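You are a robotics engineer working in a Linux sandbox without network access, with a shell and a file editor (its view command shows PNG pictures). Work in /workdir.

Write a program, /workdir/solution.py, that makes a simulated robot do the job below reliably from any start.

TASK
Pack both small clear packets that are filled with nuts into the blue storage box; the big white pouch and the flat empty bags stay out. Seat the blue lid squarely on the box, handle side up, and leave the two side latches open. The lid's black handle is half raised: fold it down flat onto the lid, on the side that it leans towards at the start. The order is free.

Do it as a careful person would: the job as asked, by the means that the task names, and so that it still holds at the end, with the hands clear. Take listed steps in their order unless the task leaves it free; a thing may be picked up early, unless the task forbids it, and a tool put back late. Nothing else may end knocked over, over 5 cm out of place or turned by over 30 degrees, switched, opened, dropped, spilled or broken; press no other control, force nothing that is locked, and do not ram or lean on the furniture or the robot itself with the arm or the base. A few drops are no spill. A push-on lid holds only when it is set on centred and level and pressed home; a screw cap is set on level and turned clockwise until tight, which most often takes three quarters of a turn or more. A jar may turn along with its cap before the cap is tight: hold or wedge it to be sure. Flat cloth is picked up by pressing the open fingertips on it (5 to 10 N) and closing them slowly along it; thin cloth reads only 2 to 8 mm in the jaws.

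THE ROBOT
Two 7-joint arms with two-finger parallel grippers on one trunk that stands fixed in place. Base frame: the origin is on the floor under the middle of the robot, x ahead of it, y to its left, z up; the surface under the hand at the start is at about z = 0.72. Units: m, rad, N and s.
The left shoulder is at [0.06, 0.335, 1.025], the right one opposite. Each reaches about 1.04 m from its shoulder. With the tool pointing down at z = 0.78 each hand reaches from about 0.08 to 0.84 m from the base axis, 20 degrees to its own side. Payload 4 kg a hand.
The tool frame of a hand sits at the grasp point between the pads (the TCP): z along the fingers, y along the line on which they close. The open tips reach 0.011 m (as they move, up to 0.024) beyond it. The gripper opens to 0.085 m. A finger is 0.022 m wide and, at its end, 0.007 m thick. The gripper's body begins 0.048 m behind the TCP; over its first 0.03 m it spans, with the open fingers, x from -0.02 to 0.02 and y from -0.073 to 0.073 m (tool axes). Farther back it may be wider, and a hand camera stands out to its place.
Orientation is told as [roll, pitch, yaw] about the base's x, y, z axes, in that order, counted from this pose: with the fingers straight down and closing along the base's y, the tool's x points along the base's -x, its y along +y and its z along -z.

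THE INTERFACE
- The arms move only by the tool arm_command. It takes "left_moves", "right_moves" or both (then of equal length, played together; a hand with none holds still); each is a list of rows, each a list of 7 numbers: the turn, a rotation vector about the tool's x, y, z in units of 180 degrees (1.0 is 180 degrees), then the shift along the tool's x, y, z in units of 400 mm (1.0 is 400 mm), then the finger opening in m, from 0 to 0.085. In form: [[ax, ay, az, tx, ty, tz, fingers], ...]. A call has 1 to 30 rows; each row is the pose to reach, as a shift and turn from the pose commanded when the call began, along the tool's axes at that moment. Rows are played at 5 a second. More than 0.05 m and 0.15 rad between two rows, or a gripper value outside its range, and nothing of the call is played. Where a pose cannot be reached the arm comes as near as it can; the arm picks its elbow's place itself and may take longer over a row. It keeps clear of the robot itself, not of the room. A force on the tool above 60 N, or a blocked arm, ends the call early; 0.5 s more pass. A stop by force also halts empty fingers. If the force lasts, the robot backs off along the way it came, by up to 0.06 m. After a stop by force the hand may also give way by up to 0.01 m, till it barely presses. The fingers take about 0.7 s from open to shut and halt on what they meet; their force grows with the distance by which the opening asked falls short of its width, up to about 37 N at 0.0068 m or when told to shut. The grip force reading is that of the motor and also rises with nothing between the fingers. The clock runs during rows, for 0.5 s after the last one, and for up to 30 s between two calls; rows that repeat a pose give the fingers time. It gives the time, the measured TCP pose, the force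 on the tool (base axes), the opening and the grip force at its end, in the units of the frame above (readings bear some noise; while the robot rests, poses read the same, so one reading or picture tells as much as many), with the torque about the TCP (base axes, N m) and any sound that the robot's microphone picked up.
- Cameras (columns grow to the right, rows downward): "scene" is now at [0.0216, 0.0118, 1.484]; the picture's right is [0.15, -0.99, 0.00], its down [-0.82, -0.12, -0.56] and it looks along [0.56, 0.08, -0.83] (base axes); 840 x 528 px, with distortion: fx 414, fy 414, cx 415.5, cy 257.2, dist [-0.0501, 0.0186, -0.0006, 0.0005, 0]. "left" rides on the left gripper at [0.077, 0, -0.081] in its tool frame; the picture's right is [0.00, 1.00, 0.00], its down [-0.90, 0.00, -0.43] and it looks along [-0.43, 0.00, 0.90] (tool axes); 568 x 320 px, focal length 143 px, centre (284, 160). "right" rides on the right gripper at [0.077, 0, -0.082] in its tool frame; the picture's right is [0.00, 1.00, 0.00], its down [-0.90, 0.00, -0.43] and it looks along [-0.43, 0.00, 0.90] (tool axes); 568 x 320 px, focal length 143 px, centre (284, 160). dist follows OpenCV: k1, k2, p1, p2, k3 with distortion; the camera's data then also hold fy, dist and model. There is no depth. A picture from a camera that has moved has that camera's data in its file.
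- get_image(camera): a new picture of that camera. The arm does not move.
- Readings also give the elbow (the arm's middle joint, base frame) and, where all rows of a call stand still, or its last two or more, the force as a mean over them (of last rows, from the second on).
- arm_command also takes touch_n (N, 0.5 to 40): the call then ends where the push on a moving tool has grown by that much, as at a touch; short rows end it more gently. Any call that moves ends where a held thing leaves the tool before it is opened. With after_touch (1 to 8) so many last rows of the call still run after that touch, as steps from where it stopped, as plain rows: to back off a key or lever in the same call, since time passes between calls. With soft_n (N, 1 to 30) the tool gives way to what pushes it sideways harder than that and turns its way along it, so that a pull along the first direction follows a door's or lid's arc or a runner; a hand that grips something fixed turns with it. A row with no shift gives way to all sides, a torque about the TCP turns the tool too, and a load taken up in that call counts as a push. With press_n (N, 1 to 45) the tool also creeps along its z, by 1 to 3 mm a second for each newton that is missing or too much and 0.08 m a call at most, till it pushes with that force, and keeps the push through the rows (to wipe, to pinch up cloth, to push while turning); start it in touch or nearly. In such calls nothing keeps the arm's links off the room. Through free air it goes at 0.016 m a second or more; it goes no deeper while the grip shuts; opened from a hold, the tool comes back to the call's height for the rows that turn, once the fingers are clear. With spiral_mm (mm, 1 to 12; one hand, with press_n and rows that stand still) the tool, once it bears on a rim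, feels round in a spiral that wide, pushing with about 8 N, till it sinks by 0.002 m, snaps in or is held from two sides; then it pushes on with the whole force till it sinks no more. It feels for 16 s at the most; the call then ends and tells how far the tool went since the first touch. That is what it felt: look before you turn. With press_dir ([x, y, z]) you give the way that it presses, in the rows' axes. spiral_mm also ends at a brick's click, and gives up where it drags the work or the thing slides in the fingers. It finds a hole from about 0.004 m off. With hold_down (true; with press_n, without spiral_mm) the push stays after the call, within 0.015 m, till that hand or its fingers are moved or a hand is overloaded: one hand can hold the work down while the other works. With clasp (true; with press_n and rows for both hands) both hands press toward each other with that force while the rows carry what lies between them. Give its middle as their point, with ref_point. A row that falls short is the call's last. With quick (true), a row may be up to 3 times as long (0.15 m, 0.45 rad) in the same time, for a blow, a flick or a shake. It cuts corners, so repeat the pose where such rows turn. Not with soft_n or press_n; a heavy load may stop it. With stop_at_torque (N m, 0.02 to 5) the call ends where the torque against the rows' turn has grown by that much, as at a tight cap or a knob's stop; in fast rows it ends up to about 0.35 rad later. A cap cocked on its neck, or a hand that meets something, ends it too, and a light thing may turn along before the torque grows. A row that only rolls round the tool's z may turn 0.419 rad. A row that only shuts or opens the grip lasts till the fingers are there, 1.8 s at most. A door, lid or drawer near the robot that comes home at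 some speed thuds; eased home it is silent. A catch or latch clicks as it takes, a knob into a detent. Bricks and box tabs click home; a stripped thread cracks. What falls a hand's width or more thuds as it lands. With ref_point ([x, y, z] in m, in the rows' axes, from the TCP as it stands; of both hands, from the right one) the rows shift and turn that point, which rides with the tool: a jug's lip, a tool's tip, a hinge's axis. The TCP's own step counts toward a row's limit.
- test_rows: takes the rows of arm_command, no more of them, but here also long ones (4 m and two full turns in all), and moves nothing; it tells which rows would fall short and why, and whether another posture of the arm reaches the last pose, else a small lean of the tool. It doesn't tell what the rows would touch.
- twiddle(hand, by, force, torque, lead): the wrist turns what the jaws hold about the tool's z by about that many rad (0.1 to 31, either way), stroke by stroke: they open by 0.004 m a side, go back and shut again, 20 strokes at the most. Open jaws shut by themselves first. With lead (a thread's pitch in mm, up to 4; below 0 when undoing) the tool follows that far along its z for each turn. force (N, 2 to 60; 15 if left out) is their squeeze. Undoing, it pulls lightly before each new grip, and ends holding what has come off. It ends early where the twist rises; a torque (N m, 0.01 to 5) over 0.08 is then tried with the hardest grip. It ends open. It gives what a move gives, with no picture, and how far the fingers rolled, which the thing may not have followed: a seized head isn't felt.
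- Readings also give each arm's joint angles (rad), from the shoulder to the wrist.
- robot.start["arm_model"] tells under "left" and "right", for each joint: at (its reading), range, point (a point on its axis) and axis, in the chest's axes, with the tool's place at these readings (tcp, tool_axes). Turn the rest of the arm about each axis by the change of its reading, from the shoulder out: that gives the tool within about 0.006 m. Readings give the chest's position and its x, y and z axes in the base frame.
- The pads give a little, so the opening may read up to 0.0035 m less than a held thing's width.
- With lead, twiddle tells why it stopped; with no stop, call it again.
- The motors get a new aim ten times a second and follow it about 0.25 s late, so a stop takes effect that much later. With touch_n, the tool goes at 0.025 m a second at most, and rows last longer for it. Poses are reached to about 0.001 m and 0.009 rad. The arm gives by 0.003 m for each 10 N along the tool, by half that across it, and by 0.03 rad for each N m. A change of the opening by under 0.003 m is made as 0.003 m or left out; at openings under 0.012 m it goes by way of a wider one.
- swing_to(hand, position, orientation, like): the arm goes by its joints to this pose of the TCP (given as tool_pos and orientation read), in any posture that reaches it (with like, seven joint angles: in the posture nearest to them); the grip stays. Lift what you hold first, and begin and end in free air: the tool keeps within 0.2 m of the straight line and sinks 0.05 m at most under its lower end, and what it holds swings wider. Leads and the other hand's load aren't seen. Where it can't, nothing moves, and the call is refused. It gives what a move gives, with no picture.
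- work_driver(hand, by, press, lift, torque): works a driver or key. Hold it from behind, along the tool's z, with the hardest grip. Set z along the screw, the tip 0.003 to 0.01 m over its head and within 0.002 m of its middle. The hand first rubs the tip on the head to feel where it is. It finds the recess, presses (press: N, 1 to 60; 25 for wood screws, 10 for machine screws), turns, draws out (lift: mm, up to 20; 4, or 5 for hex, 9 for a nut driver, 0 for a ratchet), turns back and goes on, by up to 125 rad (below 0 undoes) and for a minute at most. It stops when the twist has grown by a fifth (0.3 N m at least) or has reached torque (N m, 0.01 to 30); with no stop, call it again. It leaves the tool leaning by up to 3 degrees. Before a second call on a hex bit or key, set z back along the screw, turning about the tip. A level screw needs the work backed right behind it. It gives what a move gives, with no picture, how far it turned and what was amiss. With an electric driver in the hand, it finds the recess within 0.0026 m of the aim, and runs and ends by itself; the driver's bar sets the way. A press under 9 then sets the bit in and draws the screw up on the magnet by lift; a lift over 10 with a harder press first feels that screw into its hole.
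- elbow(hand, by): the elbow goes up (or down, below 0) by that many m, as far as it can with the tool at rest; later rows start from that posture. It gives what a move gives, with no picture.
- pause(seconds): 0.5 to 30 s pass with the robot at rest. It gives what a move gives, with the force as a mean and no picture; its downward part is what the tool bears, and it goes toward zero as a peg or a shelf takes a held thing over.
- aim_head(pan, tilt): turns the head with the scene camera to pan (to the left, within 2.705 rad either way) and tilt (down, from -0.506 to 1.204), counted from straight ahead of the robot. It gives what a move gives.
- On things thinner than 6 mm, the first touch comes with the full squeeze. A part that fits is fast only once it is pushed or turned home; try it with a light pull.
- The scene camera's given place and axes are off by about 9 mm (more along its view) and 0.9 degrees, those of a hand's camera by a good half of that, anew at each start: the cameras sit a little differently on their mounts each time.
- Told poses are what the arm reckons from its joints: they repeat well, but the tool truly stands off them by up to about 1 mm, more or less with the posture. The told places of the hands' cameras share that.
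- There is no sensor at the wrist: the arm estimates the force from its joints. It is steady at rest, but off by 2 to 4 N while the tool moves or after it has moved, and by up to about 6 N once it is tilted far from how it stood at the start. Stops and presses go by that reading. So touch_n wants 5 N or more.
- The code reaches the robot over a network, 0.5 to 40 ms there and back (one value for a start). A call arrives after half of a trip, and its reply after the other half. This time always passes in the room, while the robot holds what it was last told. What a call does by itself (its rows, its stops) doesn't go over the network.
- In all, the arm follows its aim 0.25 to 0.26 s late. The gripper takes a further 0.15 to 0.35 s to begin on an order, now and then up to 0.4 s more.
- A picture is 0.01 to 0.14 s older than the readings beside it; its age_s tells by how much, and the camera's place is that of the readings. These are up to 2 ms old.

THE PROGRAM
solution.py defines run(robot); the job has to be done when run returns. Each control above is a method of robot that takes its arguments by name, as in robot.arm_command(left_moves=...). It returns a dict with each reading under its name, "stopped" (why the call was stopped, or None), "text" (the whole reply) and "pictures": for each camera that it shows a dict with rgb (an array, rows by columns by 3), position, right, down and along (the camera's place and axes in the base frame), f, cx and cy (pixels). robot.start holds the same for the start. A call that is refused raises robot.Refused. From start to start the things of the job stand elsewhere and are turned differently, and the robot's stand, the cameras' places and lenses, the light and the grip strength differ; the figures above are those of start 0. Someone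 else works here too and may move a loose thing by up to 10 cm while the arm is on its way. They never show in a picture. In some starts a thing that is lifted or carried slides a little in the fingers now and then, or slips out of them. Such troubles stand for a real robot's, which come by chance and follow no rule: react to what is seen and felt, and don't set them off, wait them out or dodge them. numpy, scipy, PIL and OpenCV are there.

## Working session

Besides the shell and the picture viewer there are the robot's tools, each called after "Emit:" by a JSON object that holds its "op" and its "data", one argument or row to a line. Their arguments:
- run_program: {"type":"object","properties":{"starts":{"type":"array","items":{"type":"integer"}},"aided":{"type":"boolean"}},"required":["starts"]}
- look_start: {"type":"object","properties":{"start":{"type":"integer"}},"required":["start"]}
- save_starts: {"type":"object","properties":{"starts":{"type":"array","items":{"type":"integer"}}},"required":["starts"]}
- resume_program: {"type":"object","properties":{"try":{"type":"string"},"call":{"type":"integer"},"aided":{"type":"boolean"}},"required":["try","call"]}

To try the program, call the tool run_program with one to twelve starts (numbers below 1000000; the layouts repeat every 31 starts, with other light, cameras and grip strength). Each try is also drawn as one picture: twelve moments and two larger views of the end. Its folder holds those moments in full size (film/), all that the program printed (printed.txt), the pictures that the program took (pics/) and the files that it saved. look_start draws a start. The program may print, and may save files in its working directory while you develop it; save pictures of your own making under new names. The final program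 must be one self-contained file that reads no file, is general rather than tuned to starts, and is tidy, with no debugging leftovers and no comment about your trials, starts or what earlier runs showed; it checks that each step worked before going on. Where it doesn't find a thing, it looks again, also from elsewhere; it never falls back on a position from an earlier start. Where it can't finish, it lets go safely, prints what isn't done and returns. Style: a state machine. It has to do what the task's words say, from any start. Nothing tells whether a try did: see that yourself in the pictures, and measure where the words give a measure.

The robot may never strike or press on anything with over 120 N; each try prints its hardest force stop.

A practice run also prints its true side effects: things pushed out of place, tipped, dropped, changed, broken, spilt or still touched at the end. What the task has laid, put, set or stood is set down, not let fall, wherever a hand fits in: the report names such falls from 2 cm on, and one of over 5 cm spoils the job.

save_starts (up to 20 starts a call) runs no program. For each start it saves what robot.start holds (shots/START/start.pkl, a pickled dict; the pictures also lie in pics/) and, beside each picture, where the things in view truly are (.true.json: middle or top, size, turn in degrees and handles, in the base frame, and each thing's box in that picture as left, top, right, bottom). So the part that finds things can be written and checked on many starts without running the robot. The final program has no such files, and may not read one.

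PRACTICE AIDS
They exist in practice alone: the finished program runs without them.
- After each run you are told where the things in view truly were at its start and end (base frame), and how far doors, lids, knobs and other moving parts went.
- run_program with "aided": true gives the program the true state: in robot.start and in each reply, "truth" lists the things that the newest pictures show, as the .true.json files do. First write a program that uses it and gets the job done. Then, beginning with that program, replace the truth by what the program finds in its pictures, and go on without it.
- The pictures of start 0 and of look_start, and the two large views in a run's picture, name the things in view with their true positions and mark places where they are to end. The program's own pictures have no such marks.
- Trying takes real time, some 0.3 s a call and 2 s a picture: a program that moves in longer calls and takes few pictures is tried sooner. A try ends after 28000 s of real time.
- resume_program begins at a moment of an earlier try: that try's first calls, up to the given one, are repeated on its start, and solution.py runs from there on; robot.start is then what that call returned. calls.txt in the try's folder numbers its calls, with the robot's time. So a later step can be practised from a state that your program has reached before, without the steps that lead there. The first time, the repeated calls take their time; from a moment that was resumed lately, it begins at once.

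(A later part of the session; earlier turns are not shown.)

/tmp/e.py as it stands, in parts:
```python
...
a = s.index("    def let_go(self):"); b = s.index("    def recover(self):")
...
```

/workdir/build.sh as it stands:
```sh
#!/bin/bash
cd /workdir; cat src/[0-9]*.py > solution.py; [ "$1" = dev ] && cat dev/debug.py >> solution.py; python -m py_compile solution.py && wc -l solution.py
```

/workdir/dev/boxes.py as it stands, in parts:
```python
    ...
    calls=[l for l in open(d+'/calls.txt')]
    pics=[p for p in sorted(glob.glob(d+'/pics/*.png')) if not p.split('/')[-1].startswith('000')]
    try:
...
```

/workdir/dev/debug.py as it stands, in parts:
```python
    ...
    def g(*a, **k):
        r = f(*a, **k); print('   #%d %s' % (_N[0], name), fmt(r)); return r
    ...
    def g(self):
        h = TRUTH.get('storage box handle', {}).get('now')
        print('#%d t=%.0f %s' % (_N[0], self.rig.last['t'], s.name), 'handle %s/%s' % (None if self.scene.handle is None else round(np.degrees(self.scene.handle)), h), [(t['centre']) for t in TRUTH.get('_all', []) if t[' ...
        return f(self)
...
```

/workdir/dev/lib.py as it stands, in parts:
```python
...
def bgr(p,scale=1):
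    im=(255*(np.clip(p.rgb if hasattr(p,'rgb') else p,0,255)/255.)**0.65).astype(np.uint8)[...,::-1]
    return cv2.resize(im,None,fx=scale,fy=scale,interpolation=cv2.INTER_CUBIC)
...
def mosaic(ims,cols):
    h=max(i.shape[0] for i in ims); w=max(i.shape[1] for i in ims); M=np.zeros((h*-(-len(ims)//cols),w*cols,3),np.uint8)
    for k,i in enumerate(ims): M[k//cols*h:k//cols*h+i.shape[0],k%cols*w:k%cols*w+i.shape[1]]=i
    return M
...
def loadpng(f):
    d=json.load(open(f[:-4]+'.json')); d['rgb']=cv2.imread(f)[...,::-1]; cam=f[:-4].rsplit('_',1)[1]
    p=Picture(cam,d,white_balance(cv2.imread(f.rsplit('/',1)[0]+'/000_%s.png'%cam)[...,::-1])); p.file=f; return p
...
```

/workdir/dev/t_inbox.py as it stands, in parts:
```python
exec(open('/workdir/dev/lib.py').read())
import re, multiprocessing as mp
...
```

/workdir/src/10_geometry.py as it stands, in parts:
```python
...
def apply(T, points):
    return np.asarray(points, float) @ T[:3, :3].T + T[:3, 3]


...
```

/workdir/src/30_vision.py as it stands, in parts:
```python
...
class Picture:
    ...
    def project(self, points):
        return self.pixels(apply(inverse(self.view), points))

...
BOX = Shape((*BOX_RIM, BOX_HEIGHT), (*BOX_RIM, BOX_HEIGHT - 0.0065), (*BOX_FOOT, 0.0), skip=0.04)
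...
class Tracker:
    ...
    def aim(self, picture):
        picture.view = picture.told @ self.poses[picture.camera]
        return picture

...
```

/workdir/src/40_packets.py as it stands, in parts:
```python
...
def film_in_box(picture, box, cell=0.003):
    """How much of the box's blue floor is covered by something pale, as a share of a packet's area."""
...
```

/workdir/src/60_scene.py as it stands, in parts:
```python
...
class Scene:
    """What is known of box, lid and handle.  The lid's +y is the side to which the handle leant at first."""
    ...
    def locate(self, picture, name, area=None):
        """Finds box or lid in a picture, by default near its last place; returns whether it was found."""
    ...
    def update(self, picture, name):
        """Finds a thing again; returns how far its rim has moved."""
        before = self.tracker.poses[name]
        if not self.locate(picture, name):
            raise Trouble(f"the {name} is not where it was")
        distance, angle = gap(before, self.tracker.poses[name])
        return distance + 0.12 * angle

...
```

```bash
cd /workdir && cat > dev/margins.py <<'E'
import glob,re,sys,collections,numpy as np
ds=sorted(sum((glob.glob('/workdir/runs/%s_start*'%n) for n in sys.argv[1:]),[]))
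M=collections.defaultdict(list)
for d in ds:
    L=open(d+'/log.txt').read().splitlines(); st=None; tag=d.split('/')[-1]; k=0; states=[]
    for i,l in enumerate(L):
        m=re.match(r'#\d+ t=\d+ (\w+) handle (-?\d+)',l)
        if m:
            st=m[1]; k=0; states.append(st)
            if st=='FOLD_HANDLE' and states.count(st)>1: M['refold handle'].append((int(m[2]),tag))
            continue
        m=re.search(r'find_packets \[(.*)\]',l)
        if m:
            sc=[float(x) for x in re.findall(r"', ([\d.]+)\)",m[1])]; k+=1
            if st=='PICK_PACKET': M['packet look %d'%k].append((max(sc,default=0),tag))
            if st=='SURVEY' and states.count('CHECK_BOX')==0 and len(sc)>1: M['overview 2nd packet'].append((sc[1],tag)); M['-overview 3rd'].append((-(sc+[0])[2],tag))
        m=re.search(r'find_tub .*, ([\d.]+)\)',l)
        if m and st=='PICK_PACKET' and 'CHECK_BOX' not in states: M['tub'].append((float(m[1]),tag))
        m=re.search(r'(left|right|scene) (box|lid) sup ([\d.]+)',l)
        if m and (st in('SURVEY','MEASURE_BOX','PACK_PACKET','CHECK_BOX','CHECK_LID')): M['%s %s %s'%(st,m[1].replace('left','hand').replace('right','hand'),m[2])].append((float(m[3]),tag))
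        m=re.search(r'film_in_box ([\d.]+)',l)
        if m: M['film'].append((float(m[1]),tag))
        m=re.search(r'release fall ([\d.]+)',l)
        if m: M['-fall'].append((-float(m[1]),tag))
        m=re.search(r'w=([\d.]+) g=([\d.]+)',l)
        if m and st=='PICK_PACKET' and float(m[1])<0.03: M['pinch'].append((float(m[1]),tag))
        m=re.search(r'F=\[(.*?)\]',l)
        if m: M['-force'].append((-round(float(np.linalg.norm([float(x) for x in m[1].split()])),1),tag))
    M['-states'].append((-len(states),tag))
for k,v in sorted(M.items()): v=sorted(v); print('%-24s n=%d'%(k,len(v)),' '.join('%g@%s'%(a,b.replace('_start','/')) for a,b in v[:5]))
E
python dev/margins.py 041 042 044 045; sed -n '/PICK_LID/,$p' runs/045_start115/log.txt | grep -v -E "(scene|left|right) lid sup 0\.[0-6]|JOINTS" | cut -c1-150 | sed -n '20,75p'
```

```text
-fall                    n=96 -0.04@044/98 -0.028@044/98 -0.02@042/84 -0.016@042/84 -0.016@044/99
-force                   n=1868 -12.1@045/113 -11.9@042/91 -11.1@044/98 -10.2@042/85 -9.9@042/82
-overview 3rd            n=103 -0.41@041/80 -0.39@041/74 -0.39@041/80 -0.39@042/83 -0.39@044/104
-states                  n=48 -30@042/83 -28@041/73 -27@041/77 -27@042/86 -27@042/90
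CHECK_BOX hand box       n=98 0.75@045/109 0.76@041/78 0.76@041/78 0.76@045/109 0.81@042/91
CHECK_LID hand lid       n=260 0.68@044/104 0.68@044/105 0.69@041/73 0.7@042/87 0.7@044/103
MEASURE_BOX hand box     n=120 0.73@044/98 0.73@045/109 0.74@041/78 0.74@044/98 0.78@044/98
MEASURE_BOX scene box    n=30 0.9@044/95 0.9@044/99 0.91@044/94 0.92@044/100 0.92@044/105
PACK_PACKET hand box     n=96 0.53@042/86 0.56@041/70 0.68@041/78 0.7@041/78 0.7@045/109
SURVEY scene box         n=266 0.86@041/70 0.86@041/70 0.87@041/72 0.87@041/72 0.87@042/88
SURVEY scene lid         n=267 0.59@044/96 0.71@042/88 0.91@041/70 0.91@041/70 0.93@042/91
film                     n=24 0.488@045/114 0.49@045/109 0.491@045/112 0.493@045/117 0.539@045/113
overview 2nd packet      n=103 0.73@042/88 0.75@042/88 0.77@041/72 0.77@041/79 0.77@042/90
packet look 1            n=100 0.69@041/77 0.7@042/84 0.7@045/108 0.7@045/109 0.71@041/78
packet look 2            n=100 0.54@041/72 0.54@044/103 0.55@042/87 0.56@041/80 0.57@042/91
pinch                    n=288 0.0032@041/78 0.0032@041/78 0.0034@041/79 0.0034@041/79 0.0034@041/79
refold handle            n=1 9@044/96
tub                      n=49 0.58@042/88 0.6@044/98 0.62@045/109 0.63@041/77 0.63@044/97
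   #73 right (0.392 -0.016 0.9531 y-17.1 t30.1) F=[-1.4 -1.4 -0.7] w=0.0092 g=20.8 stop=
   #76 right (0.394 -0.014 0.8325 y-17.5 t30.4) F=[ 0.1 -1.6  0.8] w=0.0092 g=20.9 stop=
   #77 right (0.393 -0.014 0.7721 y-17.4 t30.0) F=[ 1.  -1.2 -0.3] w=0.0092 g=21.2 stop=
#79 t=191 SURVEY handle 56/None []
SWING #81 right [ 1.59 -0.53  1.85  1.69  0.52  1.33  0.65] -> [-0.67  0.27 -0.    1.66  0.    1.21  1.15] None
   #82 scene lid sup 1.00 (0.389 -0.034 0.7212 y-16.6 t0.5) 
   #82 scene box sup 0.98 (0.937 0.162 0.7196 y-16.9 t0.1) 
   #82 find_packets [('(0.748 0.490 0.7400 y150.0 t0.0)', 0.33)]
#82 t=202 PICK_LID handle 56/None []
   plan left cost 0.72 grip (0.391 -0.013 0.7721 y-16.8 t44.6) to (0.938 0.162 0.8326 y-16.9 t0.1)
   #84 left lid sup 1.00 (0.391 -0.035 0.7201 y-16.6 t0.3) 
   #86 left lid sup 1.00 (0.391 -0.035 0.7203 y-16.6 t0.2) 
   plan left cost 0.72 grip (0.393 -0.013 0.7706 y-16.7 t44.9) to (0.938 0.162 0.8323 y-16.8 t0.1)
   #90 left (0.393 -0.013 0.7720 y-16.6 t45.2) F=[1.6 0.9 1.3] w=0.0300 g=0.0 stop=
   #91 left (0.393 -0.013 0.7719 y-16.7 t45.2) F=[1.5 1.  1.3] w=0.0095 g=20.5 stop=
   #92 left (0.394 -0.013 0.8021 y-16.5 t45.2) F=[0.4 1.9 1. ] w=0.0000 g=16.8 stop=in row 7 (left hand): the held thing left the tool; the commanded 
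PICK_LID: the left hand did not arrive: stopped in row 7 (left hand): the held thing left the tool; the commanded pose is now the measured one
#92 t=226 RECOVER handle 54/None []
#92 t=226 SURVEY handle 54/None []
   #93 left (0.381 0.580 1.0098 y-28.0 t0.2) F=[0.5 0.7 0.5] w=0.0000 g=16.0 stop=
   #94 scene lid sup 1.00 (0.393 -0.024 0.7252 y-15.4 t0.9) 
   #94 scene box sup 0.97 (0.937 0.162 0.7200 y-16.8 t0.1) 
   #94 find_packets [('(0.746 0.490 0.7400 y150.0 t0.0)', 0.34)]
#94 t=232 MEASURE_BOX handle 54/None []
   #96 left box sup 0.93 (0.937 0.162 0.7200 y-16.8 t0.2) 
   #98 left box sup 1.00 (0.937 0.162 0.7200 y-16.8 t0.2) 
   #98 scene box sup 0.98 (0.937 0.162 0.7200 y-16.8 t0.2) 
#98 t=244 SURVEY handle 54/None []
   #100 scene lid sup 1.00 (0.393 -0.024 0.7252 y-15.3 t0.8) 
   #100 scene box sup 0.99 (0.937 0.162 0.7200 y-16.8 t0.2) 
   #100 find_packets [('(0.746 0.490 0.7400 y150.0 t0.0)', 0.33)]
#100 t=249 PICK_LID handle 54/None []
   plan left cost 0.72 grip (0.395 -0.003 0.7754 y-15.5 t44.2) to (0.937 0.162 0.8330 y-16.8 t0.2)
   #102 left lid sup 1.00 (0.396 -0.025 0.7209 y-15.3 t0.4) 
   #104 left lid sup 1.00 (0.396 -0.025 0.7211 y-15.3 t0.3) 
   plan left cost 0.71 grip (0.396 -0.010 0.7754 y-15.5 t44.7) to (0.937 0.162 0.8329 y-16.8 t0.2)
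   #108 left (0.396 -0.011 0.7764 y-15.5 t44.8) F=[0.6 2.1 1. ] w=0.0297 g=0.0 stop=
   #109 left (0.396 -0.011 0.7764 y-15.6 t44.8) F=[0.5 2.1 1.1] w=0.0095 g=21.2 stop=
   #110 left (0.397 -0.011 0.8056 y-15.5 t44.8) F=[ 0.6  0.4 -0.6] w=0.0095 g=20.8 stop=
   #111 left (0.395 -0.010 0.9562 y-15.5 t44.8) F=[ 0.7  1.2 -1.1] w=0.0095 g=20.8 stop=
#113 t=276 SEAT_LID handle 67/None []
   #114 left (0.939 0.176 0.9558 y-17.8 t44.6) F=[ 0.8  2.  -0.6] w=0.0095 g=20.7 stop=
   #117 left (0.938 0.176 0.9080 y-18.8 t44.3) F=[ 1.3  1.7 -0.5] w=0.0095 g=20.6 stop=
   #120 left (0.937 0.176 0.8897 y-18.4 t44.6) F=[2.3 0.6 1.5] w=0.0095 g=21.0 stop=
#124 t=291 CHECK_LID handle 67/None []
   #126 left lid sup 0.81 (0.937 0.163 0.8338 y-16.8 t0.4) 
   #128 left lid sup 0.87 (0.937 0.163 0.8336 y-16.7 t0.2) 
#128 t=299 LEAN_HANDLE handle 69/None []
   #131 left (0.937 0.177 0.8891 y-16.2 t45.0) F=[0.9 2.3 0.9] w=0.0300 g=0.0 stop=
   #133 left (0.940 0.187 0.8825 y-16.7 t45.0) F=[ 0.  -0.3  0.6] w=0.0151 g=0.1 stop=
#135 t=311 CHECK_LID handle 69/None []
   #137 left lid sup 0.80 (0.937 0.163 0.8337 y-16.7 t0.5) 
   #139 left lid sup 0.87 (0.937 0.163 0.8337 y-16.7 t0.3) 
#139 t=319 FOLD_HANDLE handle 55/None []
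   #140 left (0.857 0.164 0.9436 y20.9 t27.4) F=[ 0.7  0.8 -0.2] w=0.0000 g=14.8 stop=
   #141 left (0.935 0.184 0.9289 y-8.5 t34.9) F=[0.8 1.6 0.6] w=0.0000 g=14.9 stop=
```

```bash
cd /workdir && ./build.sh && rm -rf /tmp/src_final && cp -r src /tmp/src_final && cp solution.py /tmp/solution_final.py && grep -n -i -E "truth|open\(|pickle|json|imread|imwrite|debug|trial[^s,: ]|start [0-9]|sleep|TODO" solution.py; grep -n "print(" solution.py; python - <<'E'
import ast,re
src=open('/workdir/solution.py').read(); t=ast.parse(src)
names=set()
for n in ast.walk(t):
    if isinstance(n,(ast.FunctionDef,ast.ClassDef)): names.add(n.name)
    if isinstance(n,ast.Name) and isinstance(n.ctx,ast.Store) and n.id.isupper(): names.add(n.id)
    if isinstance(n,(ast.Import,ast.ImportFrom)): names|={a.asname or a.name for a in n.names}
print('used only once:',[n for n in sorted(names) if len(re.findall(r'\b%s\b'%n,src))<2])
E
sed -n 1,28p solution.py; grep -n "#" solution.py | cut -c1-170
```

```text
1462 solution.py
1010:        support, tracker = max(trials, key=lambda trial: trial[0])
1075:                print(f"{state.name}: {trouble}")
1454:            print(f"GIVE_UP: {trouble}")
1457:        print("Not done:", ", ".join(undone))
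used only once: ['check_box', 'check_lid', 'fold_handle', 'give_up', 'lean_handle', 'pack_packet', 'pick_lid', 'pick_packet', 'recover', 'rest_lid', 'seat_lid', 'survey']
"""Packs the two nut packets into the blue box, seats the lid on it and folds the lid's handle flat.

The job is a state machine (class Job):

    SURVEY -> MEASURE_BOX -> SURVEY
    SURVEY -> PICK_PACKET -> PACK_PACKET -> CHECK_BOX -> SURVEY        for each packet
    SURVEY -> PICK_LID -> REST_LID -> SURVEY                           if no grip suits both ends of the way
    SURVEY -> PICK_LID -> SEAT_LID -> CHECK_LID
    CHECK_LID -> LEAN_HANDLE or FOLD_HANDLE -> CHECK_LID -> DONE

A step whose check fails raises Trouble; RECOVER then sets down what is held and looks at the table anew.
Box and lid are found by their blue outlines, the packets by the nuts behind their film.
"""

import copy
import functools
import itertools
from collections import namedtuple
from enum import Enum, auto

import cv2
import numpy as np
from scipy import ndimage
from scipy.spatial.transform import Rotation

# ---------------------------------------------------------------- geometry
# A pose is a 4 x 4 matrix in the base frame.  Units: m, rad, N.

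26:# ---------------------------------------------------------------- geometry
27:# A pose is a 4 x 4 matrix in the base frame.  Units: m, rad, N.
140:# ---------------------------------------------------------------- arms
149:    ROLL_STOP = -0.25        # roll at which the last joint has its stop
151:    POSTURE = (-0.65, 0.3, 0.0, 1.65, 0.0, 1.2, 1.1)    # of the parked arm, with room for every joint
152:    TRAVEL_Z = 0.95          # a hand this high clears everything on the table
248:            harmless = not stopped or (self.opening > 0 and "left the tool" in stopped)    # open fingers lose nothing
310:# ---------------------------------------------------------------- seeing
400:# Box and lid have their origin in the middle of their foot, and x along their long sides.
433:# apparent: where the picture shows the thing as long as the camera's pose is not corrected by the fit
457:        prior[30:, 30:] = np.diag(np.square([0.0005] * 3 + [0.001] * 3 + [0.3]))    # this picture's own errors
530:HANDLE_RADIUS = 0.037      # from the hinge, which runs along the lid's x, to the bar
559:PACKET_HALF = np.array([0.0475, 0.0325, 0.01])    # a packet's x runs along its length
576:    vivid = ramp((g - b) / (b + 10), 0.45, 0.6)    # print, not nuts behind milky film
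672:# ---------------------------------------------------------------- planning
674:WIDE = 0.085               # openings of the fingers
679:MIN_SLACK = 0.012          # how far from full stretch an arm stays
680:MIN_ROLL_ROOM = 0.3        # how far from its stop a wrist stays
681:MIN_SPAN = 0.27            # how far from its shoulder
682:MIN_WRIST_X = 0.11         # and how far ahead of the trunk
683:APPROACH = 0.06            # length of the straight way to a grip
684:ARM_GIVE = 0.0003          # m for each newton
687:SEAT_HEIGHT = 0.113        # of the seated lid's foot above the box's foot
689:Grip = namedtuple("Grip", "cost hand held target")    # held: the thing's pose in the tool's frame
705:    blocks = [(-0.018, 0.018, opening / 2 + 0.03, -0.045, -0.02),                    # the fingers' links
706:              (-0.02, 0.02, 0.065 + 1.6 * opening ** 2, -0.095, -0.045),             # knuckles
707:              (-0.042, 0.042, 0.033, -0.14, -0.088),                                 # body
708:              (-0.058, -0.03, 0.025, -0.125, -0.081),                                # camera clamp
709:              (0.06, 0.105, 0.022, -0.125, -0.073),                                  # camera
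710:              (-0.046, 0.075, 0.045, -0.22, -0.135)]                                 # wrist
834:        slack = hand.slack(end, 0.03 * UP)    # some of it is used up if the lid turns in the fingers
863:# ---------------------------------------------------------------- keeping track
868:    TABLE = ((0.66, 0.0), (0.44, 0.55))    # middle and half size of the area that is searched
878:        self.handle = np.radians(55)    # half raised, until it is measured; that takes more than one view
949:            best = self.tracker.fit(picture, name, BOX, best.apparent)    # so little is the camera's own error
1025:# ---------------------------------------------------------------- the job
1044:Load = namedtuple("Load", "name hand held origin")    # origin: the tool's pose that would put the thing back
1051:    POSSIBLE, LIKELY, SURE = 0.45, 0.62, 0.7    # scores of a packet's sighting
1052:    FIRM_PINCH = 0.0017            # fingers that shut farther hold no more than a packet's margin
1054:    CARRY_Z = TABLE_Z + 0.18       # of the lid's foot
1055:    FLAT, LEANING, STEEP = np.radians([8, 50, 66])    # angles of the handle
1132:        if self.carried > self.packed:    # a packet that is nowhere outside is in the box, maybe right on the other
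1144:    # -- the packets
1172:        growth = (tip_reach(0.0) - tip_reach(PACKET_OPENING)) * grip[:3, 2]    # of the fingers as they shut
1255:    # -- the lid
1424:    # -- trouble
1439:        elif name == "lid":    # how it was turned when it slipped out tells which side the handle belongs to
```

Emit:
{"op": "run_program", "data": {
  "starts": [118,119,120,121,122,123,124,125,126,127,128,129]
}}

```text
start 118: the program ran to its end; ended at 217 s after 103 calls; force stops 0; side effects: none; picture: runs/046_start118/film.png
truly, at the start (base frame, m): nut packet middle [0.601, 0.139, 0.75], turned -90.0 degrees; storage box middle [0.751, 0.139, 0.78], turned -90.0 degrees; nut packet middle [0.439, -0.08, 0.73], turned -152.0 degrees; storage box lid middle [0.694, -0.226, 0.732], turned 97.0 degrees; storage box handle middle [0.679, -0.228, 0.76], turned to 54.7 degrees (shut 0.0, open 180.0); small zip bag middle [0.53, -0.258, 0.722]; small zip bag middle [0.535, -0.148, 0.722]; small zip bag middle [0.532, -0.368, 0.722]; right box latch middle [0.751, 0.005, 0.82], turned to 80.0 degrees (shut 0.0, open 80.0)
truly, at the end (base frame, m): storage box middle [0.751, 0.139, 0.78], turned -90.0 degrees; storage box lid middle [0.753, 0.138, 0.843], turned 90.0 degrees; storage box handle middle [0.725, 0.138, 0.849], turned to -0.0 degrees (shut 0.0, open 180.0); flour scoop middle [0.55, -0.63, 0.736], turned -86.0 degrees; kitchen scale tare button middle [0.624, -0.515, 0.739], slid to -0.0 (shut 0.0, open 0.002); small zip bag middle [0.532, -0.368, 0.722]; small zip bag middle [0.522, 0.334, 0.722]; nut pouch middle [0.688, 0.532, 0.736]; bowl middle [0.644, 0.353, 0.756], turned -90.0 degrees; spoon middle [0.646, 0.32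, 0.769], turned 94.0 degrees; kitchen scale middle [0.71, -0.46, 0.729], turned -90.0 degrees
truly, parts that move: storage box handle turns from 0 (shut) to 180 (open) degrees: 54.7 at the start, -0 to 56.4 on the way, -0 at the end; right box latch turns from 0 (shut) to 80 (open) degrees: 80 at the start, 80 to 80 on the way, 80 at the end; kitchen scale tare button slides from 0 (shut) to 2 (open) mm: -0 at the start, -0 to -0 on the way, -0 at the end; left box latch turns from 0 (shut) to 80 (open) degrees: 80 at the start, 80 to 80 on the way, 80 at the end

start 119: the program ran to its end; ended at 377 s after 170 calls; force stops 0; side effects: none; picture: runs/046_start119/film.png
truly, at the start (base frame, m): nut packet middle [0.651, 0.089, 0.75], turned -90.0 degrees; storage box middle [0.854, 0.079, 0.78], turned -86.0 degrees; nut packet middle [0.453, 0.037, 0.73], turned -50.0 degrees; storage box lid middle [0.854, -0.252, 0.73], turned -115.0 degrees; storage box handle middle [0.868, -0.259, 0.759], turned to 54.8 degrees (shut 0.0, open 180.0); clear tub middle [0.651, 0.089, 0.747], turned -90.0 degrees; small zip bag middle [0.572, 0.284, 0.722]
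truly, at the end (base frame, m): storage box middle [0.854, 0.079, 0.78], turned -86.0 degrees; storage box lid middle [0.856, 0.079, 0.843], turned 94.0 degrees; storage box handle middle [0.828, 0.078, 0.849], turned to -0.0 degrees (shut 0.0, open 180.0); flour scoop middle [0.6, -0.68, 0.736], turned -86.0 degrees; small zip bag middle [0.582, -0.418, 0.722]; kitchen scale tare button middle [0.674, -0.565, 0.739], slid to -0.0 (shut 0.0, open 0.002); small zip bag middle [0.58, -0.308, 0.722]
truly, parts that move: storage box handle turns from 0 (shut) to 180 (open) degrees: 54.8 at the start, -0 to 54.8 on the way, -0 at the end; kitchen scale tare button slides from 0 (shut) to 2 (open) mm: -0 at the start, -0 to -0 on the way, -0 at the end; left box latch turns from 0 (shut) to 80 (open) degrees: 80 at the start, 80 to 80 on the way, 80 at the end; right box latch turns from 0 (shut) to 80 (open) degrees: 80 at the start, 80 to 80 on the way, 80 at the end
REST_LID: the right hand did not arrive: stopped in row 3 (right hand): the held thing left the tool; the commanded pose is now the measured one
PICK_LID: the handle is not between the fingers

start 120: the program ran to its end; ended at 303 s after 129 calls; force stops 0; side effects: none; picture: runs/046_start120/film.png
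truly, at the start (base frame, m): nut packet middle [0.651, 0.139, 0.75], turned -90.0 degrees; storage box middle [0.87, 0.125, 0.78], turned 97.0 degrees; nut packet middle [0.475, 0.217, 0.73], turned 38.0 degrees; storage box lid middle [0.961, -0.181, 0.73], turned -38.0 degrees; storage box handle middle [0.971, -0.169, 0.759], turned to 54.8 degrees (shut 0.0, open 180.0); small zip bag middle [0.585, -0.148, 0.722]; clear tub middle [0.651, 0.139, 0.747], turned -90.0 degrees; small zip bag middle [0.58, -0.258, 0.722]; small zip bag middle [0.572, 0.334, 0.722]; small zip bag middle [0.582, -0.368, 0.722]; torn zip bag middle [0.675, -0.258, 0.722]; spoon middle [0.696, 0.32, 0.769], turned 94.0 degrees
truly, at the end (base frame, m): storage box middle [0.87, 0.125, 0.78], turned 97.0 degrees; storage box lid middle [0.873, 0.124, 0.843], turned 97.0 degrees; storage box handle middle [0.846, 0.121, 0.849], turned to -0.0 degrees (shut 0.0, open 180.0); flour scoop middle [0.6, -0.63, 0.736], turned -86.0 degrees; kitchen scale tare button middle [0.674, -0.515, 0.739], slid to -0.0 (shut 0.0, open 0.002); small zip bag middle [0.582, -0.368, 0.722]; small zip bag middle [0.572, 0.334, 0.722]
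truly, parts that move: storage box handle turns from 0 (shut) to 180 (open) degrees: 54.8 at the start, -0 to 54.8 on the way, -0 at the end; kitchen scale tare button slides from 0 (shut) to 2 (open) mm: -0 at the start, -0 to -0 on the way, -0 at the end; right box latch turns from 0 (shut) to 80 (open) degrees: 80 at the start, 80 to 80 on the way, 80 at the end; left box latch turns from 0 (shut) to 80 (open) degrees: 80 at the start, 80 to 80 on the way, 80 at the end
CHECK_LID: the left hand did not arrive: it fell short

start 121: the program ran to its end; ended at 257 s after 123 calls; force stops 0; side effects: none; picture: runs/046_start121/film.png
truly, at the start (base frame, m): nut packet middle [0.651, 0.139, 0.75], turned -90.0 degrees; storage box middle [0.88, 0.12, 0.78], turned -14.0 degrees; nut packet middle [0.404, 0.214, 0.73], turned 169.0 degrees; storage box lid middle [0.782, -0.19, 0.732], turned 106.0 degrees; storage box handle middle [0.767, -0.194, 0.761], turned to 54.6 degrees (shut 0.0, open 180.0); small zip bag middle [0.572, 0.334, 0.722]; left box latch middle [0.75, 0.151, 0.82], turned to 80.0 degrees (shut 0.0, open 80.0); clear tub middle [0.651, 0.139, 0.747], turned -90.0 degrees; spoon middle [0.696, 0.32, 0.769], turned 94.0 degrees; bowl middle [0.694, 0.353, 0.756], turned -90.0 degrees; small zip bag middle [0.585, -0.148, 0.722]; small zip bag middle [0.58, -0.258, 0.722]; torn zip bag middle [0.674, -0.258, 0.722]; small zip bag middle [0.582, -0.368, 0.722]
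truly, at the end (base frame, m): storage box middle [0.88, 0.12, 0.78], turned -14.0 degrees; storage box lid middle [0.88, 0.12, 0.843], turned 166.0 degrees; storage box handle middle [0.874, 0.094, 0.849], turned to -0.0 degrees (shut 0.0, open 180.0); flour scoop middle [0.6, -0.63, 0.736], turned -86.0 degrees; kitchen scale tare button middle [0.674, -0.515, 0.739], slid to -0.0 (shut 0.0, open 0.002); small zip bag middle [0.582, -0.368, 0.722]; small zip bag middle [0.572, 0.334, 0.722]
truly, parts that move: storage box handle turns from 0 (shut) to 180 (open) degrees: 54.6 at the start, -0 to 55.2 on the way, -0 at the end; left box latch turns from 0 (shut) to 80 (open) degrees: 80 at the start, 80 to 80 on the way, 80 at the end; kitchen scale tare button slides from 0 (shut) to 2 (open) mm: -0 at the start, -0 to -0 on the way, -0 at the end; right box latch turns from 0 (shut) to 80 (open) degrees: 80 at the start, 80 to 80 on the way, 80 at the end

start 122: the program ran to its end; ended at 318 s after 151 calls; force stops 0; side effects: none; picture: runs/046_start122/film.png
truly, at the start (base frame, m): nut packet middle [0.601, 0.139, 0.75], turned -90.0 degrees; storage box middle [0.751, 0.139, 0.78], turned -90.0 degrees; nut packet middle [0.341, 0.245, 0.73], turned 36.0 degrees; storage box lid middle [0.755, -0.11, 0.73], turned 0.0 degrees; storage box handle middle [0.755, -0.094, 0.759], turned to 54.8 degrees (shut 0.0, open 180.0); clear tub middle [0.601, 0.139, 0.747], turned -90.0 degrees; small zip bag middle [0.522, 0.334, 0.722]; left box latch middle [0.751, 0.272, 0.82], turned to 80.0 degrees (shut 0.0, open 80.0); spoon middle [0.646, 0.32, 0.769], turned 94.0 degrees; bowl middle [0.644, 0.353, 0.756], turned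 -90.0 degrees; right box latch middle [0.751, 0.005, 0.82], turned to 80.0 degrees (shut 0.0, open 80.0); small zip bag middle [0.535, -0.148, 0.722]; small zip bag middle [0.53, -0.258, 0.722]; small zip bag middle [0.774, 0.332, 0.722]; small zip bag middle [0.775, 0.342, 0.725]
truly, at the end (base frame, m): storage box middle [0.751, 0.139, 0.78], turned -90.0 degrees; storage box lid middle [0.751, 0.139, 0.843], turned 90.0 degrees; storage box handle middle [0.724, 0.139, 0.849], turned to -0.0 degrees (shut 0.0, open 180.0); flour scoop middle [0.55, -0.63, 0.736], turned -86.0 degrees; kitchen scale tare button middle [0.624, -0.515, 0.739], slid to -0.0 (shut 0.0, open 0.002); small zip bag middle [0.532, -0.368, 0.722]; small zip bag middle [0.522, 0.334, 0.722]; nut pouch middle [0.688, 0.532, 0.736]; bowl middle [0.644, 0.353, 0.756], turned -90.0 degrees; spoon middle [0.646, 0.32, 0.769], turned 94.0 degrees; kitchen scale middle [0.71, -0.46, 0.729], turned -90.0 degrees
truly, parts that move: storage box handle turns from 0 (shut) to 180 (open) degrees: 54.8 at the start, -0 to 82.1 on the way, -0 at the end; left box latch turns from 0 (shut) to 80 (open) degrees: 80 at the start, 80 to 80 on the way, 80 at the end; right box latch turns from 0 (shut) to 80 (open) degrees: 80 at the start, 80 to 80 on the way, 80 at the end; kitchen scale tare button slides from 0 (shut) to 2 (open) mm: -0 at the start, -0 to -0 on the way, -0 at the end
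PICK_LID: the right hand did not arrive: stopped in row 10 (right hand): the held thing left the tool; the commanded pose is now the measured one

start 123: the program ran to its end; ended at 209 s after 103 calls; force stops 0; side effects: none; picture: runs/046_start123/film.png
truly, at the start (base frame, m): nut packet middle [0.601, 0.089, 0.75], turned -90.0 degrees; storage box middle [0.751, 0.089, 0.78], turned -90.0 degrees; nut packet middle [0.432, 0.284, 0.73], turned -173.0 degrees; storage box lid middle [0.902, -0.219, 0.73], turned 22.0 degrees; storage box handle middle [0.896, -0.205, 0.759], turned to 54.8 degrees (shut 0.0, open 180.0); small zip bag middle [0.535, -0.198, 0.722]
truly, at the end (base frame, m): storage box middle [0.751, 0.089, 0.78], turned -90.0 degrees; storage box lid middle [0.754, 0.089, 0.843], turned 90.0 degrees; storage box handle middle [0.726, 0.089, 0.849], turned to -0.0 degrees (shut 0.0, open 180.0); flour scoop middle [0.55, -0.68, 0.736], turned -86.0 degrees; small zip bag middle [0.532, -0.418, 0.722]; kitchen scale tare button middle [0.624, -0.565, 0.739], slid to -0.0 (shut 0.0, open 0.002); small zip bag middle [0.53, -0.308, 0.722]; nut pouch middle [0.688, 0.482, 0.736]; kitchen scale middle [0.71, -0.51, 0.729], turned -90.0 degrees; small zip bag middle [0.522, 0.284, 0.722]
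truly, parts that move: storage box handle turns from 0 (shut) to 180 (open) degrees: 54.8 at the start, -0 to 54.8 on the way, -0 at the end; kitchen scale tare button slides from 0 (shut) to 2 (open) mm: -0 at the start, -0 to -0 on the way, -0 at the end; left box latch turns from 0 (shut) to 80 (open) degrees: 80 at the start, 80 to 80 on the way, 80 at the end; right box latch turns from 0 (shut) to 80 (open) degrees: 80 at the start, 80 to 80 on the way, 80 at the end

start 124: the program ran to its end; ended at 253 s after 122 calls; force stops 0; side effects: none; picture: runs/046_start124/film.png
truly, at the start (base frame, m): nut packet middle [0.601, 0.139, 0.75], turned -90.0 degrees; storage box middle [0.859, 0.115, 0.78], turned -164.0 degrees; nut packet middle [0.399, 0.131, 0.73], turned 177.0 degrees; storage box lid middle [0.737, -0.182, 0.732], turned 148.0 degrees; storage box handle middle [0.729, -0.195, 0.761], turned to 54.8 degrees (shut 0.0, open 180.0); small zip bag middle [0.53, -0.258, 0.722]; small zip bag middle [0.535, -0.148, 0.722]; small zip bag middle [0.532, -0.368, 0.722]
truly, at the end (base frame, m): storage box middle [0.859, 0.115, 0.78], turned -164.0 degrees; storage box lid middle [0.859, 0.114, 0.843], turned 16.0 degrees; storage box handle middle [0.852, 0.14, 0.849], turned to -0.0 degrees (shut 0.0, open 180.0); flour scoop middle [0.55, -0.63, 0.736], turned -86.0 degrees; kitchen scale tare button middle [0.624, -0.515, 0.739], slid to -0.0 (shut 0.0, open 0.002); small zip bag middle [0.532, -0.368, 0.722]; small zip bag middle [0.522, 0.334, 0.722]; nut pouch middle [0.688, 0.532, 0.736]; bowl middle [0.644, 0.353, 0.756], turned -90.0 degrees; spoon middle [0.646, 0.32, 0.769], turned 94.0 degrees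; kitchen scale middle [0.71, -0.46, 0.729], turned -90.0 degrees
truly, parts that move: storage box handle turns from 0 (shut) to 180 (open) degrees: 54.8 at the start, -0 to 54.8 on the way, -0 at the end; kitchen scale tare button slides from 0 (shut) to 2 (open) mm: -0 at the start, -0 to -0 on the way, -0 at the end; right box latch turns from 0 (shut) to 80 (open) degrees: 80 at the start, 80 to 80 on the way, 80 at the end; left box latch turns from 0 (shut) to 80 (open) degrees: 80 at the start, 80 to 80 on the way, 80 at the end

start 125: the program ran to its end; ended at 363 s after 170 calls; force stops 0; side effects: none; picture: runs/046_start125/film.png
truly, at the start (base frame, m): nut packet middle [0.601, 0.139, 0.75], turned -90.0 degrees; storage box middle [0.81, 0.096, 0.78], turned 98.0 degrees; nut packet middle [0.381, -0.014, 0.73], turned 172.0 degrees; storage box lid middle [0.934, -0.209, 0.73], turned 84.0 degrees; storage box handle middle [0.918, -0.207, 0.759], turned to 54.8 degrees (shut 0.0, open 180.0); small zip bag middle [0.53, -0.258, 0.722]; small zip bag middle [0.532, -0.368, 0.722]; small zip bag middle [0.535, -0.148, 0.722]; torn zip bag middle [0.625, -0.258, 0.722]; clear tub middle [0.601, 0.139, 0.747], turned -90.0 degrees; small zip bag middle [0.522, 0.334, 0.722]; kitchen scale tare button middle [0.624, -0.515, 0.739], slid to -0.0 (shut 0.0, open 0.002); kitchen scale middle [0.71, -0.46, 0.729], turned -90.0 degrees; spoon middle [0.646, 0.32, 0.769], turned 94.0 degrees
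truly, at the end (base frame, m): storage box middle [0.81, 0.096, 0.78], turned 98.0 degrees; storage box lid middle [0.811, 0.097, 0.843], turned 98.0 degrees; storage box handle middle [0.784, 0.093, 0.849], turned to -0.0 degrees (shut 0.0, open 180.0); flour scoop middle [0.55, -0.63, 0.736], turned -86.0 degrees; kitchen scale tare button middle [0.624, -0.515, 0.739], slid to -0.0 (shut 0.0, open 0.002); small zip bag middle [0.532, -0.368, 0.722]; small zip bag middle [0.522, 0.334, 0.722]; nut pouch middle [0.688, 0.532, 0.736]; bowl middle [0.644, 0.353, 0.756], turned -90.0 degrees; spoon middle [0.646, 0.32, 0.769], turned 94.0 degrees; kitchen scale middle [0.71, -0.46, 0.729], turned -90.0 degrees
truly, parts that move: storage box handle turns from 0 (shut) to 180 (open) degrees: 54.8 at the start, -0 to 84.5 on the way, -0 at the end; kitchen scale tare button slides from 0 (shut) to 2 (open) mm: -0 at the start, -0 to -0 on the way, -0 at the end; right box latch turns from 0 (shut) to 80 (open) degrees: 80 at the start, 80 to 80 on the way, 80 at the end; left box latch turns from 0 (shut) to 80 (open) degrees: 80 at the start, 80 to 80 on the way, 80 at the end
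PICK_LID: the right hand did not arrive: stopped in row 5 (right hand): the held thing left the tool; the commanded pose is now the measured one
PICK_LID: the left hand did not arrive: stopped in row 5 (left hand): the held thing left the tool; the commanded pose is now the measured one

start 126: the program ran to its end; ended at 257 s after 121 calls; force stops 0; side effects: none; picture: runs/046_start126/film.png
truly, at the start (base frame, m): nut packet middle [0.65, 0.189, 0.75], turned -90.0 degrees; storage box middle [0.851, 0.118, 0.78], turned 102.0 degrees; nut packet middle [0.344, 0.201, 0.73], turned -50.0 degrees; storage box lid middle [0.779, -0.163, 0.732], turned 177.0 degrees; storage box handle middle [0.779, -0.179, 0.76], turned to 54.8 degrees (shut 0.0, open 180.0); small zip bag middle [0.58, -0.208, 0.722]; small zip bag middle [0.585, -0.098, 0.722]; small zip bag middle [0.582, -0.318, 0.722]; clear tub middle [0.65, 0.189, 0.747], turned -90.0 degrees
truly, at the end (base frame, m): storage box middle [0.851, 0.118, 0.78], turned 102.0 degrees; storage box lid middle [0.854, 0.118, 0.843], turned 102.0 degrees; storage box handle middle [0.827, 0.113, 0.849], turned to -0.0 degrees (shut 0.0, open 180.0); flour scoop middle [0.6, -0.58, 0.736], turned -86.0 degrees; small zip bag middle [0.572, 0.384, 0.722]; kitchen scale tare button middle [0.674, -0.465, 0.739], slid to -0.0 (shut 0.0, open 0.002); small zip bag middle [0.582, -0.318, 0.722]; bowl middle [0.694, 0.403, 0.756], turned -90.0 degrees; spoon middle [0.695, 0.371, 0.769], turned 94.0 degrees
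truly, parts that move: storage box handle turns from 0 (shut) to 180 (open) degrees: 54.8 at the start, -0 to 55.6 on the way, -0 at the end; kitchen scale tare button slides from 0 (shut) to 2 (open) mm: -0 at the start, -0 to -0 on the way, -0 at the end; right box latch turns from 0 (shut) to 80 (open) degrees: 80 at the start, 80 to 80 on the way, 80 at the end; left box latch turns from 0 (shut) to 80 (open) degrees: 80 at the start, 80 to 80 on the way, 80 at the end

start 127: the program ran to its end; ended at 511 s after 229 calls; force stops 0; side effects: none; picture: runs/046_start127/film.png
truly, at the start (base frame, m): nut packet middle [0.651, 0.139, 0.75], turned -90.0 degrees; storage box middle [0.889, 0.094, 0.78], turned -90.0 degrees; nut packet middle [0.325, 0.156, 0.73], turned -109.0 degrees; storage box lid middle [0.88, -0.201, 0.73], turned 9.0 degrees; storage box handle middle [0.878, -0.186, 0.759], turned to 54.8 degrees (shut 0.0, open 180.0); small zip bag middle [0.585, -0.148, 0.722]; small zip bag middle [0.58, -0.258, 0.722]; clear tub middle [0.651, 0.139, 0.747], turned -90.0 degrees; small zip bag middle [0.582, -0.368, 0.722]; torn zip bag middle [0.675, -0.258, 0.722]; small zip bag middle [0.572, 0.334, 0.722]
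truly, at the end (base frame, m): storage box middle [0.889, 0.094, 0.78], turned -90.0 degrees; storage box lid middle [0.892, 0.093, 0.843], turned 90.0 degrees; storage box handle middle [0.864, 0.093, 0.849], turned to -0.0 degrees (shut 0.0, open 180.0); flour scoop middle [0.6, -0.63, 0.736], turned -86.0 degrees; kitchen scale tare button middle [0.674, -0.515, 0.739], slid to -0.0 (shut 0.0, open 0.002); small zip bag middle [0.582, -0.368, 0.722]; small zip bag middle [0.572, 0.334, 0.722]
truly, parts that move: storage box handle turns from 0 (shut) to 180 (open) degrees: 54.8 at the start, -0 to 75.5 on the way, -0 at the end; kitchen scale tare button slides from 0 (shut) to 2 (open) mm: -0 at the start, -0 to -0 on the way, -0 at the end; left box latch turns from 0 (shut) to 80 (open) degrees: 80 at the start, 80 to 80 on the way, 80 at the end; right box latch turns from 0 (shut) to 80 (open) degrees: 80 at the start, 80 to 80 on the way, 80 at the end
PICK_PACKET: the packet has moved
PICK_LID: the right hand did not arrive: stopped in row 4 (right hand): the held thing left the tool; the commanded pose is now the measured one
REST_LID: the right hand did not arrive: stopped in row 24 (right hand): the held thing left the tool; the commanded pose is now the measured one
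REST_LID: the right hand did not arrive: stopped in row 18 (right hand): the held thing left the tool; the commanded pose is now the measured one
PICK_LID: the right hand did not arrive: stopped in row 5 (right hand): the held thing left the tool; the commanded pose is now the measured one

start 128: the program ran to its end; ended at 268 s after 124 calls; force stops 0; side effects: none; picture: runs/046_start128/film.png
truly, at the start (base frame, m): nut packet middle [0.651, 0.139, 0.75], turned -90.0 degrees; storage box middle [0.87, 0.103, 0.78], turned 180.0 degrees; nut packet middle [0.309, -0.066, 0.73], turned 151.0 degrees; storage box lid middle [0.83, -0.2, 0.731], turned 130.0 degrees; storage box handle middle [0.818, -0.21, 0.76], turned to 54.7 degrees (shut 0.0, open 180.0); right box latch middle [0.736, 0.103, 0.82], turned to 80.0 degrees (shut 0.0, open 80.0); clear tub middle [0.651, 0.139, 0.747], turned -90.0 degrees; small zip bag middle [0.572, 0.334, 0.722]; small zip bag middle [0.585, -0.148, 0.722]; small zip bag middle [0.58, -0.258, 0.722]
truly, at the end (base frame, m): storage box middle [0.87, 0.103, 0.78], turned 180.0 degrees; storage box lid middle [0.871, 0.103, 0.843], turned 180.0 degrees; storage box handle middle [0.871, 0.076, 0.849], turned to -0.0 degrees (shut 0.0, open 180.0); flour scoop middle [0.6, -0.63, 0.736], turned -86.0 degrees; kitchen scale tare button middle [0.674, -0.515, 0.739], slid to -0.0 (shut 0.0, open 0.002); small zip bag middle [0.582, -0.368, 0.722]; small zip bag middle [0.572, 0.334, 0.722]
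truly, parts that move: storage box handle turns from 0 (shut) to 180 (open) degrees: 54.7 at the start, -0 to 54.7 on the way, -0 at the end; right box latch turns from 0 (shut) to 80 (open) degrees: 80 at the start, 80 to 80 on the way, 80 at the end; kitchen scale tare button slides from 0 (shut) to 2 (open) mm: -0 at the start, -0 to -0 on the way, -0 at the end; left box latch turns from 0 (shut) to 80 (open) degrees: 80 at the start, 80 to 80 on the way, 80 at the end
REST_LID: the right hand did not arrive: stopped in row 7 (right hand): the held thing left the tool; the commanded pose is now the measured one

start 129: the program ran to its end; ended at 286 s after 125 calls; force stops 0; side effects: none; picture: runs/046_start129/film.png
truly, at the start (base frame, m): nut packet middle [0.651, 0.189, 0.75], turned -90.0 degrees; storage box middle [0.971, 0.128, 0.78], turned 177.0 degrees; nut packet middle [0.425, 0.001, 0.73], turned 106.0 degrees; storage box lid middle [0.98, -0.153, 0.73], turned -9.0 degrees; storage box handle middle [0.983, -0.138, 0.759], turned to 54.8 degrees (shut 0.0, open 180.0); small zip bag middle [0.58, -0.208, 0.722]; small zip bag middle [0.585, -0.098, 0.722]; small zip bag middle [0.582, -0.318, 0.722]; torn zip bag middle [0.675, -0.208, 0.722]; clear tub middle [0.651, 0.189, 0.747], turned -90.0 degrees
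truly, at the end (base frame, m): storage box middle [0.971, 0.128, 0.78], turned 177.0 degrees; storage box lid middle [0.97, 0.128, 0.843], turned -3.0 degrees; storage box handle middle [0.972, 0.155, 0.849], turned to -0.0 degrees (shut 0.0, open 180.0); flour scoop middle [0.6, -0.58, 0.736], turned -86.0 degrees; small zip bag middle [0.572, 0.384, 0.722]; kitchen scale tare button middle [0.674, -0.465, 0.739], slid to -0.0 (shut 0.0, open 0.002); small zip bag middle [0.582, -0.318, 0.722]; bowl middle [0.694, 0.403, 0.756], turned -90.0 degrees; spoon middle [0.696, 0.37, 0.769], turned 94.0 degrees
truly, parts that move: storage box handle turns from 0 (shut) to 180 (open) degrees: 54.8 at the start, -0 to 57.9 on the way, -0 at the end; kitchen scale tare button slides from 0 (shut) to 2 (open) mm: -0 at the start, -0 to -0 on the way, -0 at the end; right box latch turns from 0 (shut) to 80 (open) degrees: 80 at the start, 80 to 80 on the way, 80 at the end; left box latch turns from 0 (shut) to 80 (open) degrees: 80 at the start, 80 to 80 on the way, 80 at the end
```

```bash
cd /workdir && cat > dev/verify.py <<'E'
exec(open('/workdir/dev/lib.py').read())
import multiprocessing as mp
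def one(d):
    pics=[p for p in sorted(glob.glob(d+'/pics/*.png')) if not p.split('/')[-1].startswith('000')]
    s=Scene(None); s.locate(s.tracker.aim(loadpng(pics[0])),'box',s.TABLE); s.update(s.tracker.aim(loadpng(pics[1])),'box'); s.update(s.tracker.aim(loadpng(pics[2])),'box')
    vals=[]; shown=None
    for f,nxt in zip(pics,pics[1:]):
        if 'left' not in f.split('/')[-1] or 'scene' not in nxt: continue
        p=s.tracker.aim(loadpng(f)); fit=s.tracker.fit(p,'box',BOX,s.box,s.STANDING['box'])
        if fit.support<0.7: continue
        v=film_in_box(p,fit.apparent); vals.append(v)
        if v>0.3 and (shown is None or v>shown[0]+0.1): shown=(v,p,fit)
        if shown and sum(x>0.3 for x in vals)>=2 and shown[0]>0.76: break
    v,p,fit=shown; u=p.project(apply(fit.apparent,[0,0,0.02])).astype(int)
    im=bgr(p)[max(u[1]-55,0):u[1]+55,u[0]-75:u[0]+75]; im=cv2.resize(im,(375,275),interpolation=cv2.INTER_CUBIC)
    cv2.putText(im,d.split('start')[1]+' '+' '.join('%.2f'%x for x in vals),(5,18),0,0.5,(0,255,255),1)
    return im
ds=sorted(glob.glob('/workdir/runs/%s_start*'%sys.argv[1]))
with mp.Pool(2) as p: cv2.imwrite('/tmp/verify.png',mosaic(p.map(one,ds),4))
E
OMP_NUM_THREADS=1 python dev/verify.py 046
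```

```text
(no output)
```

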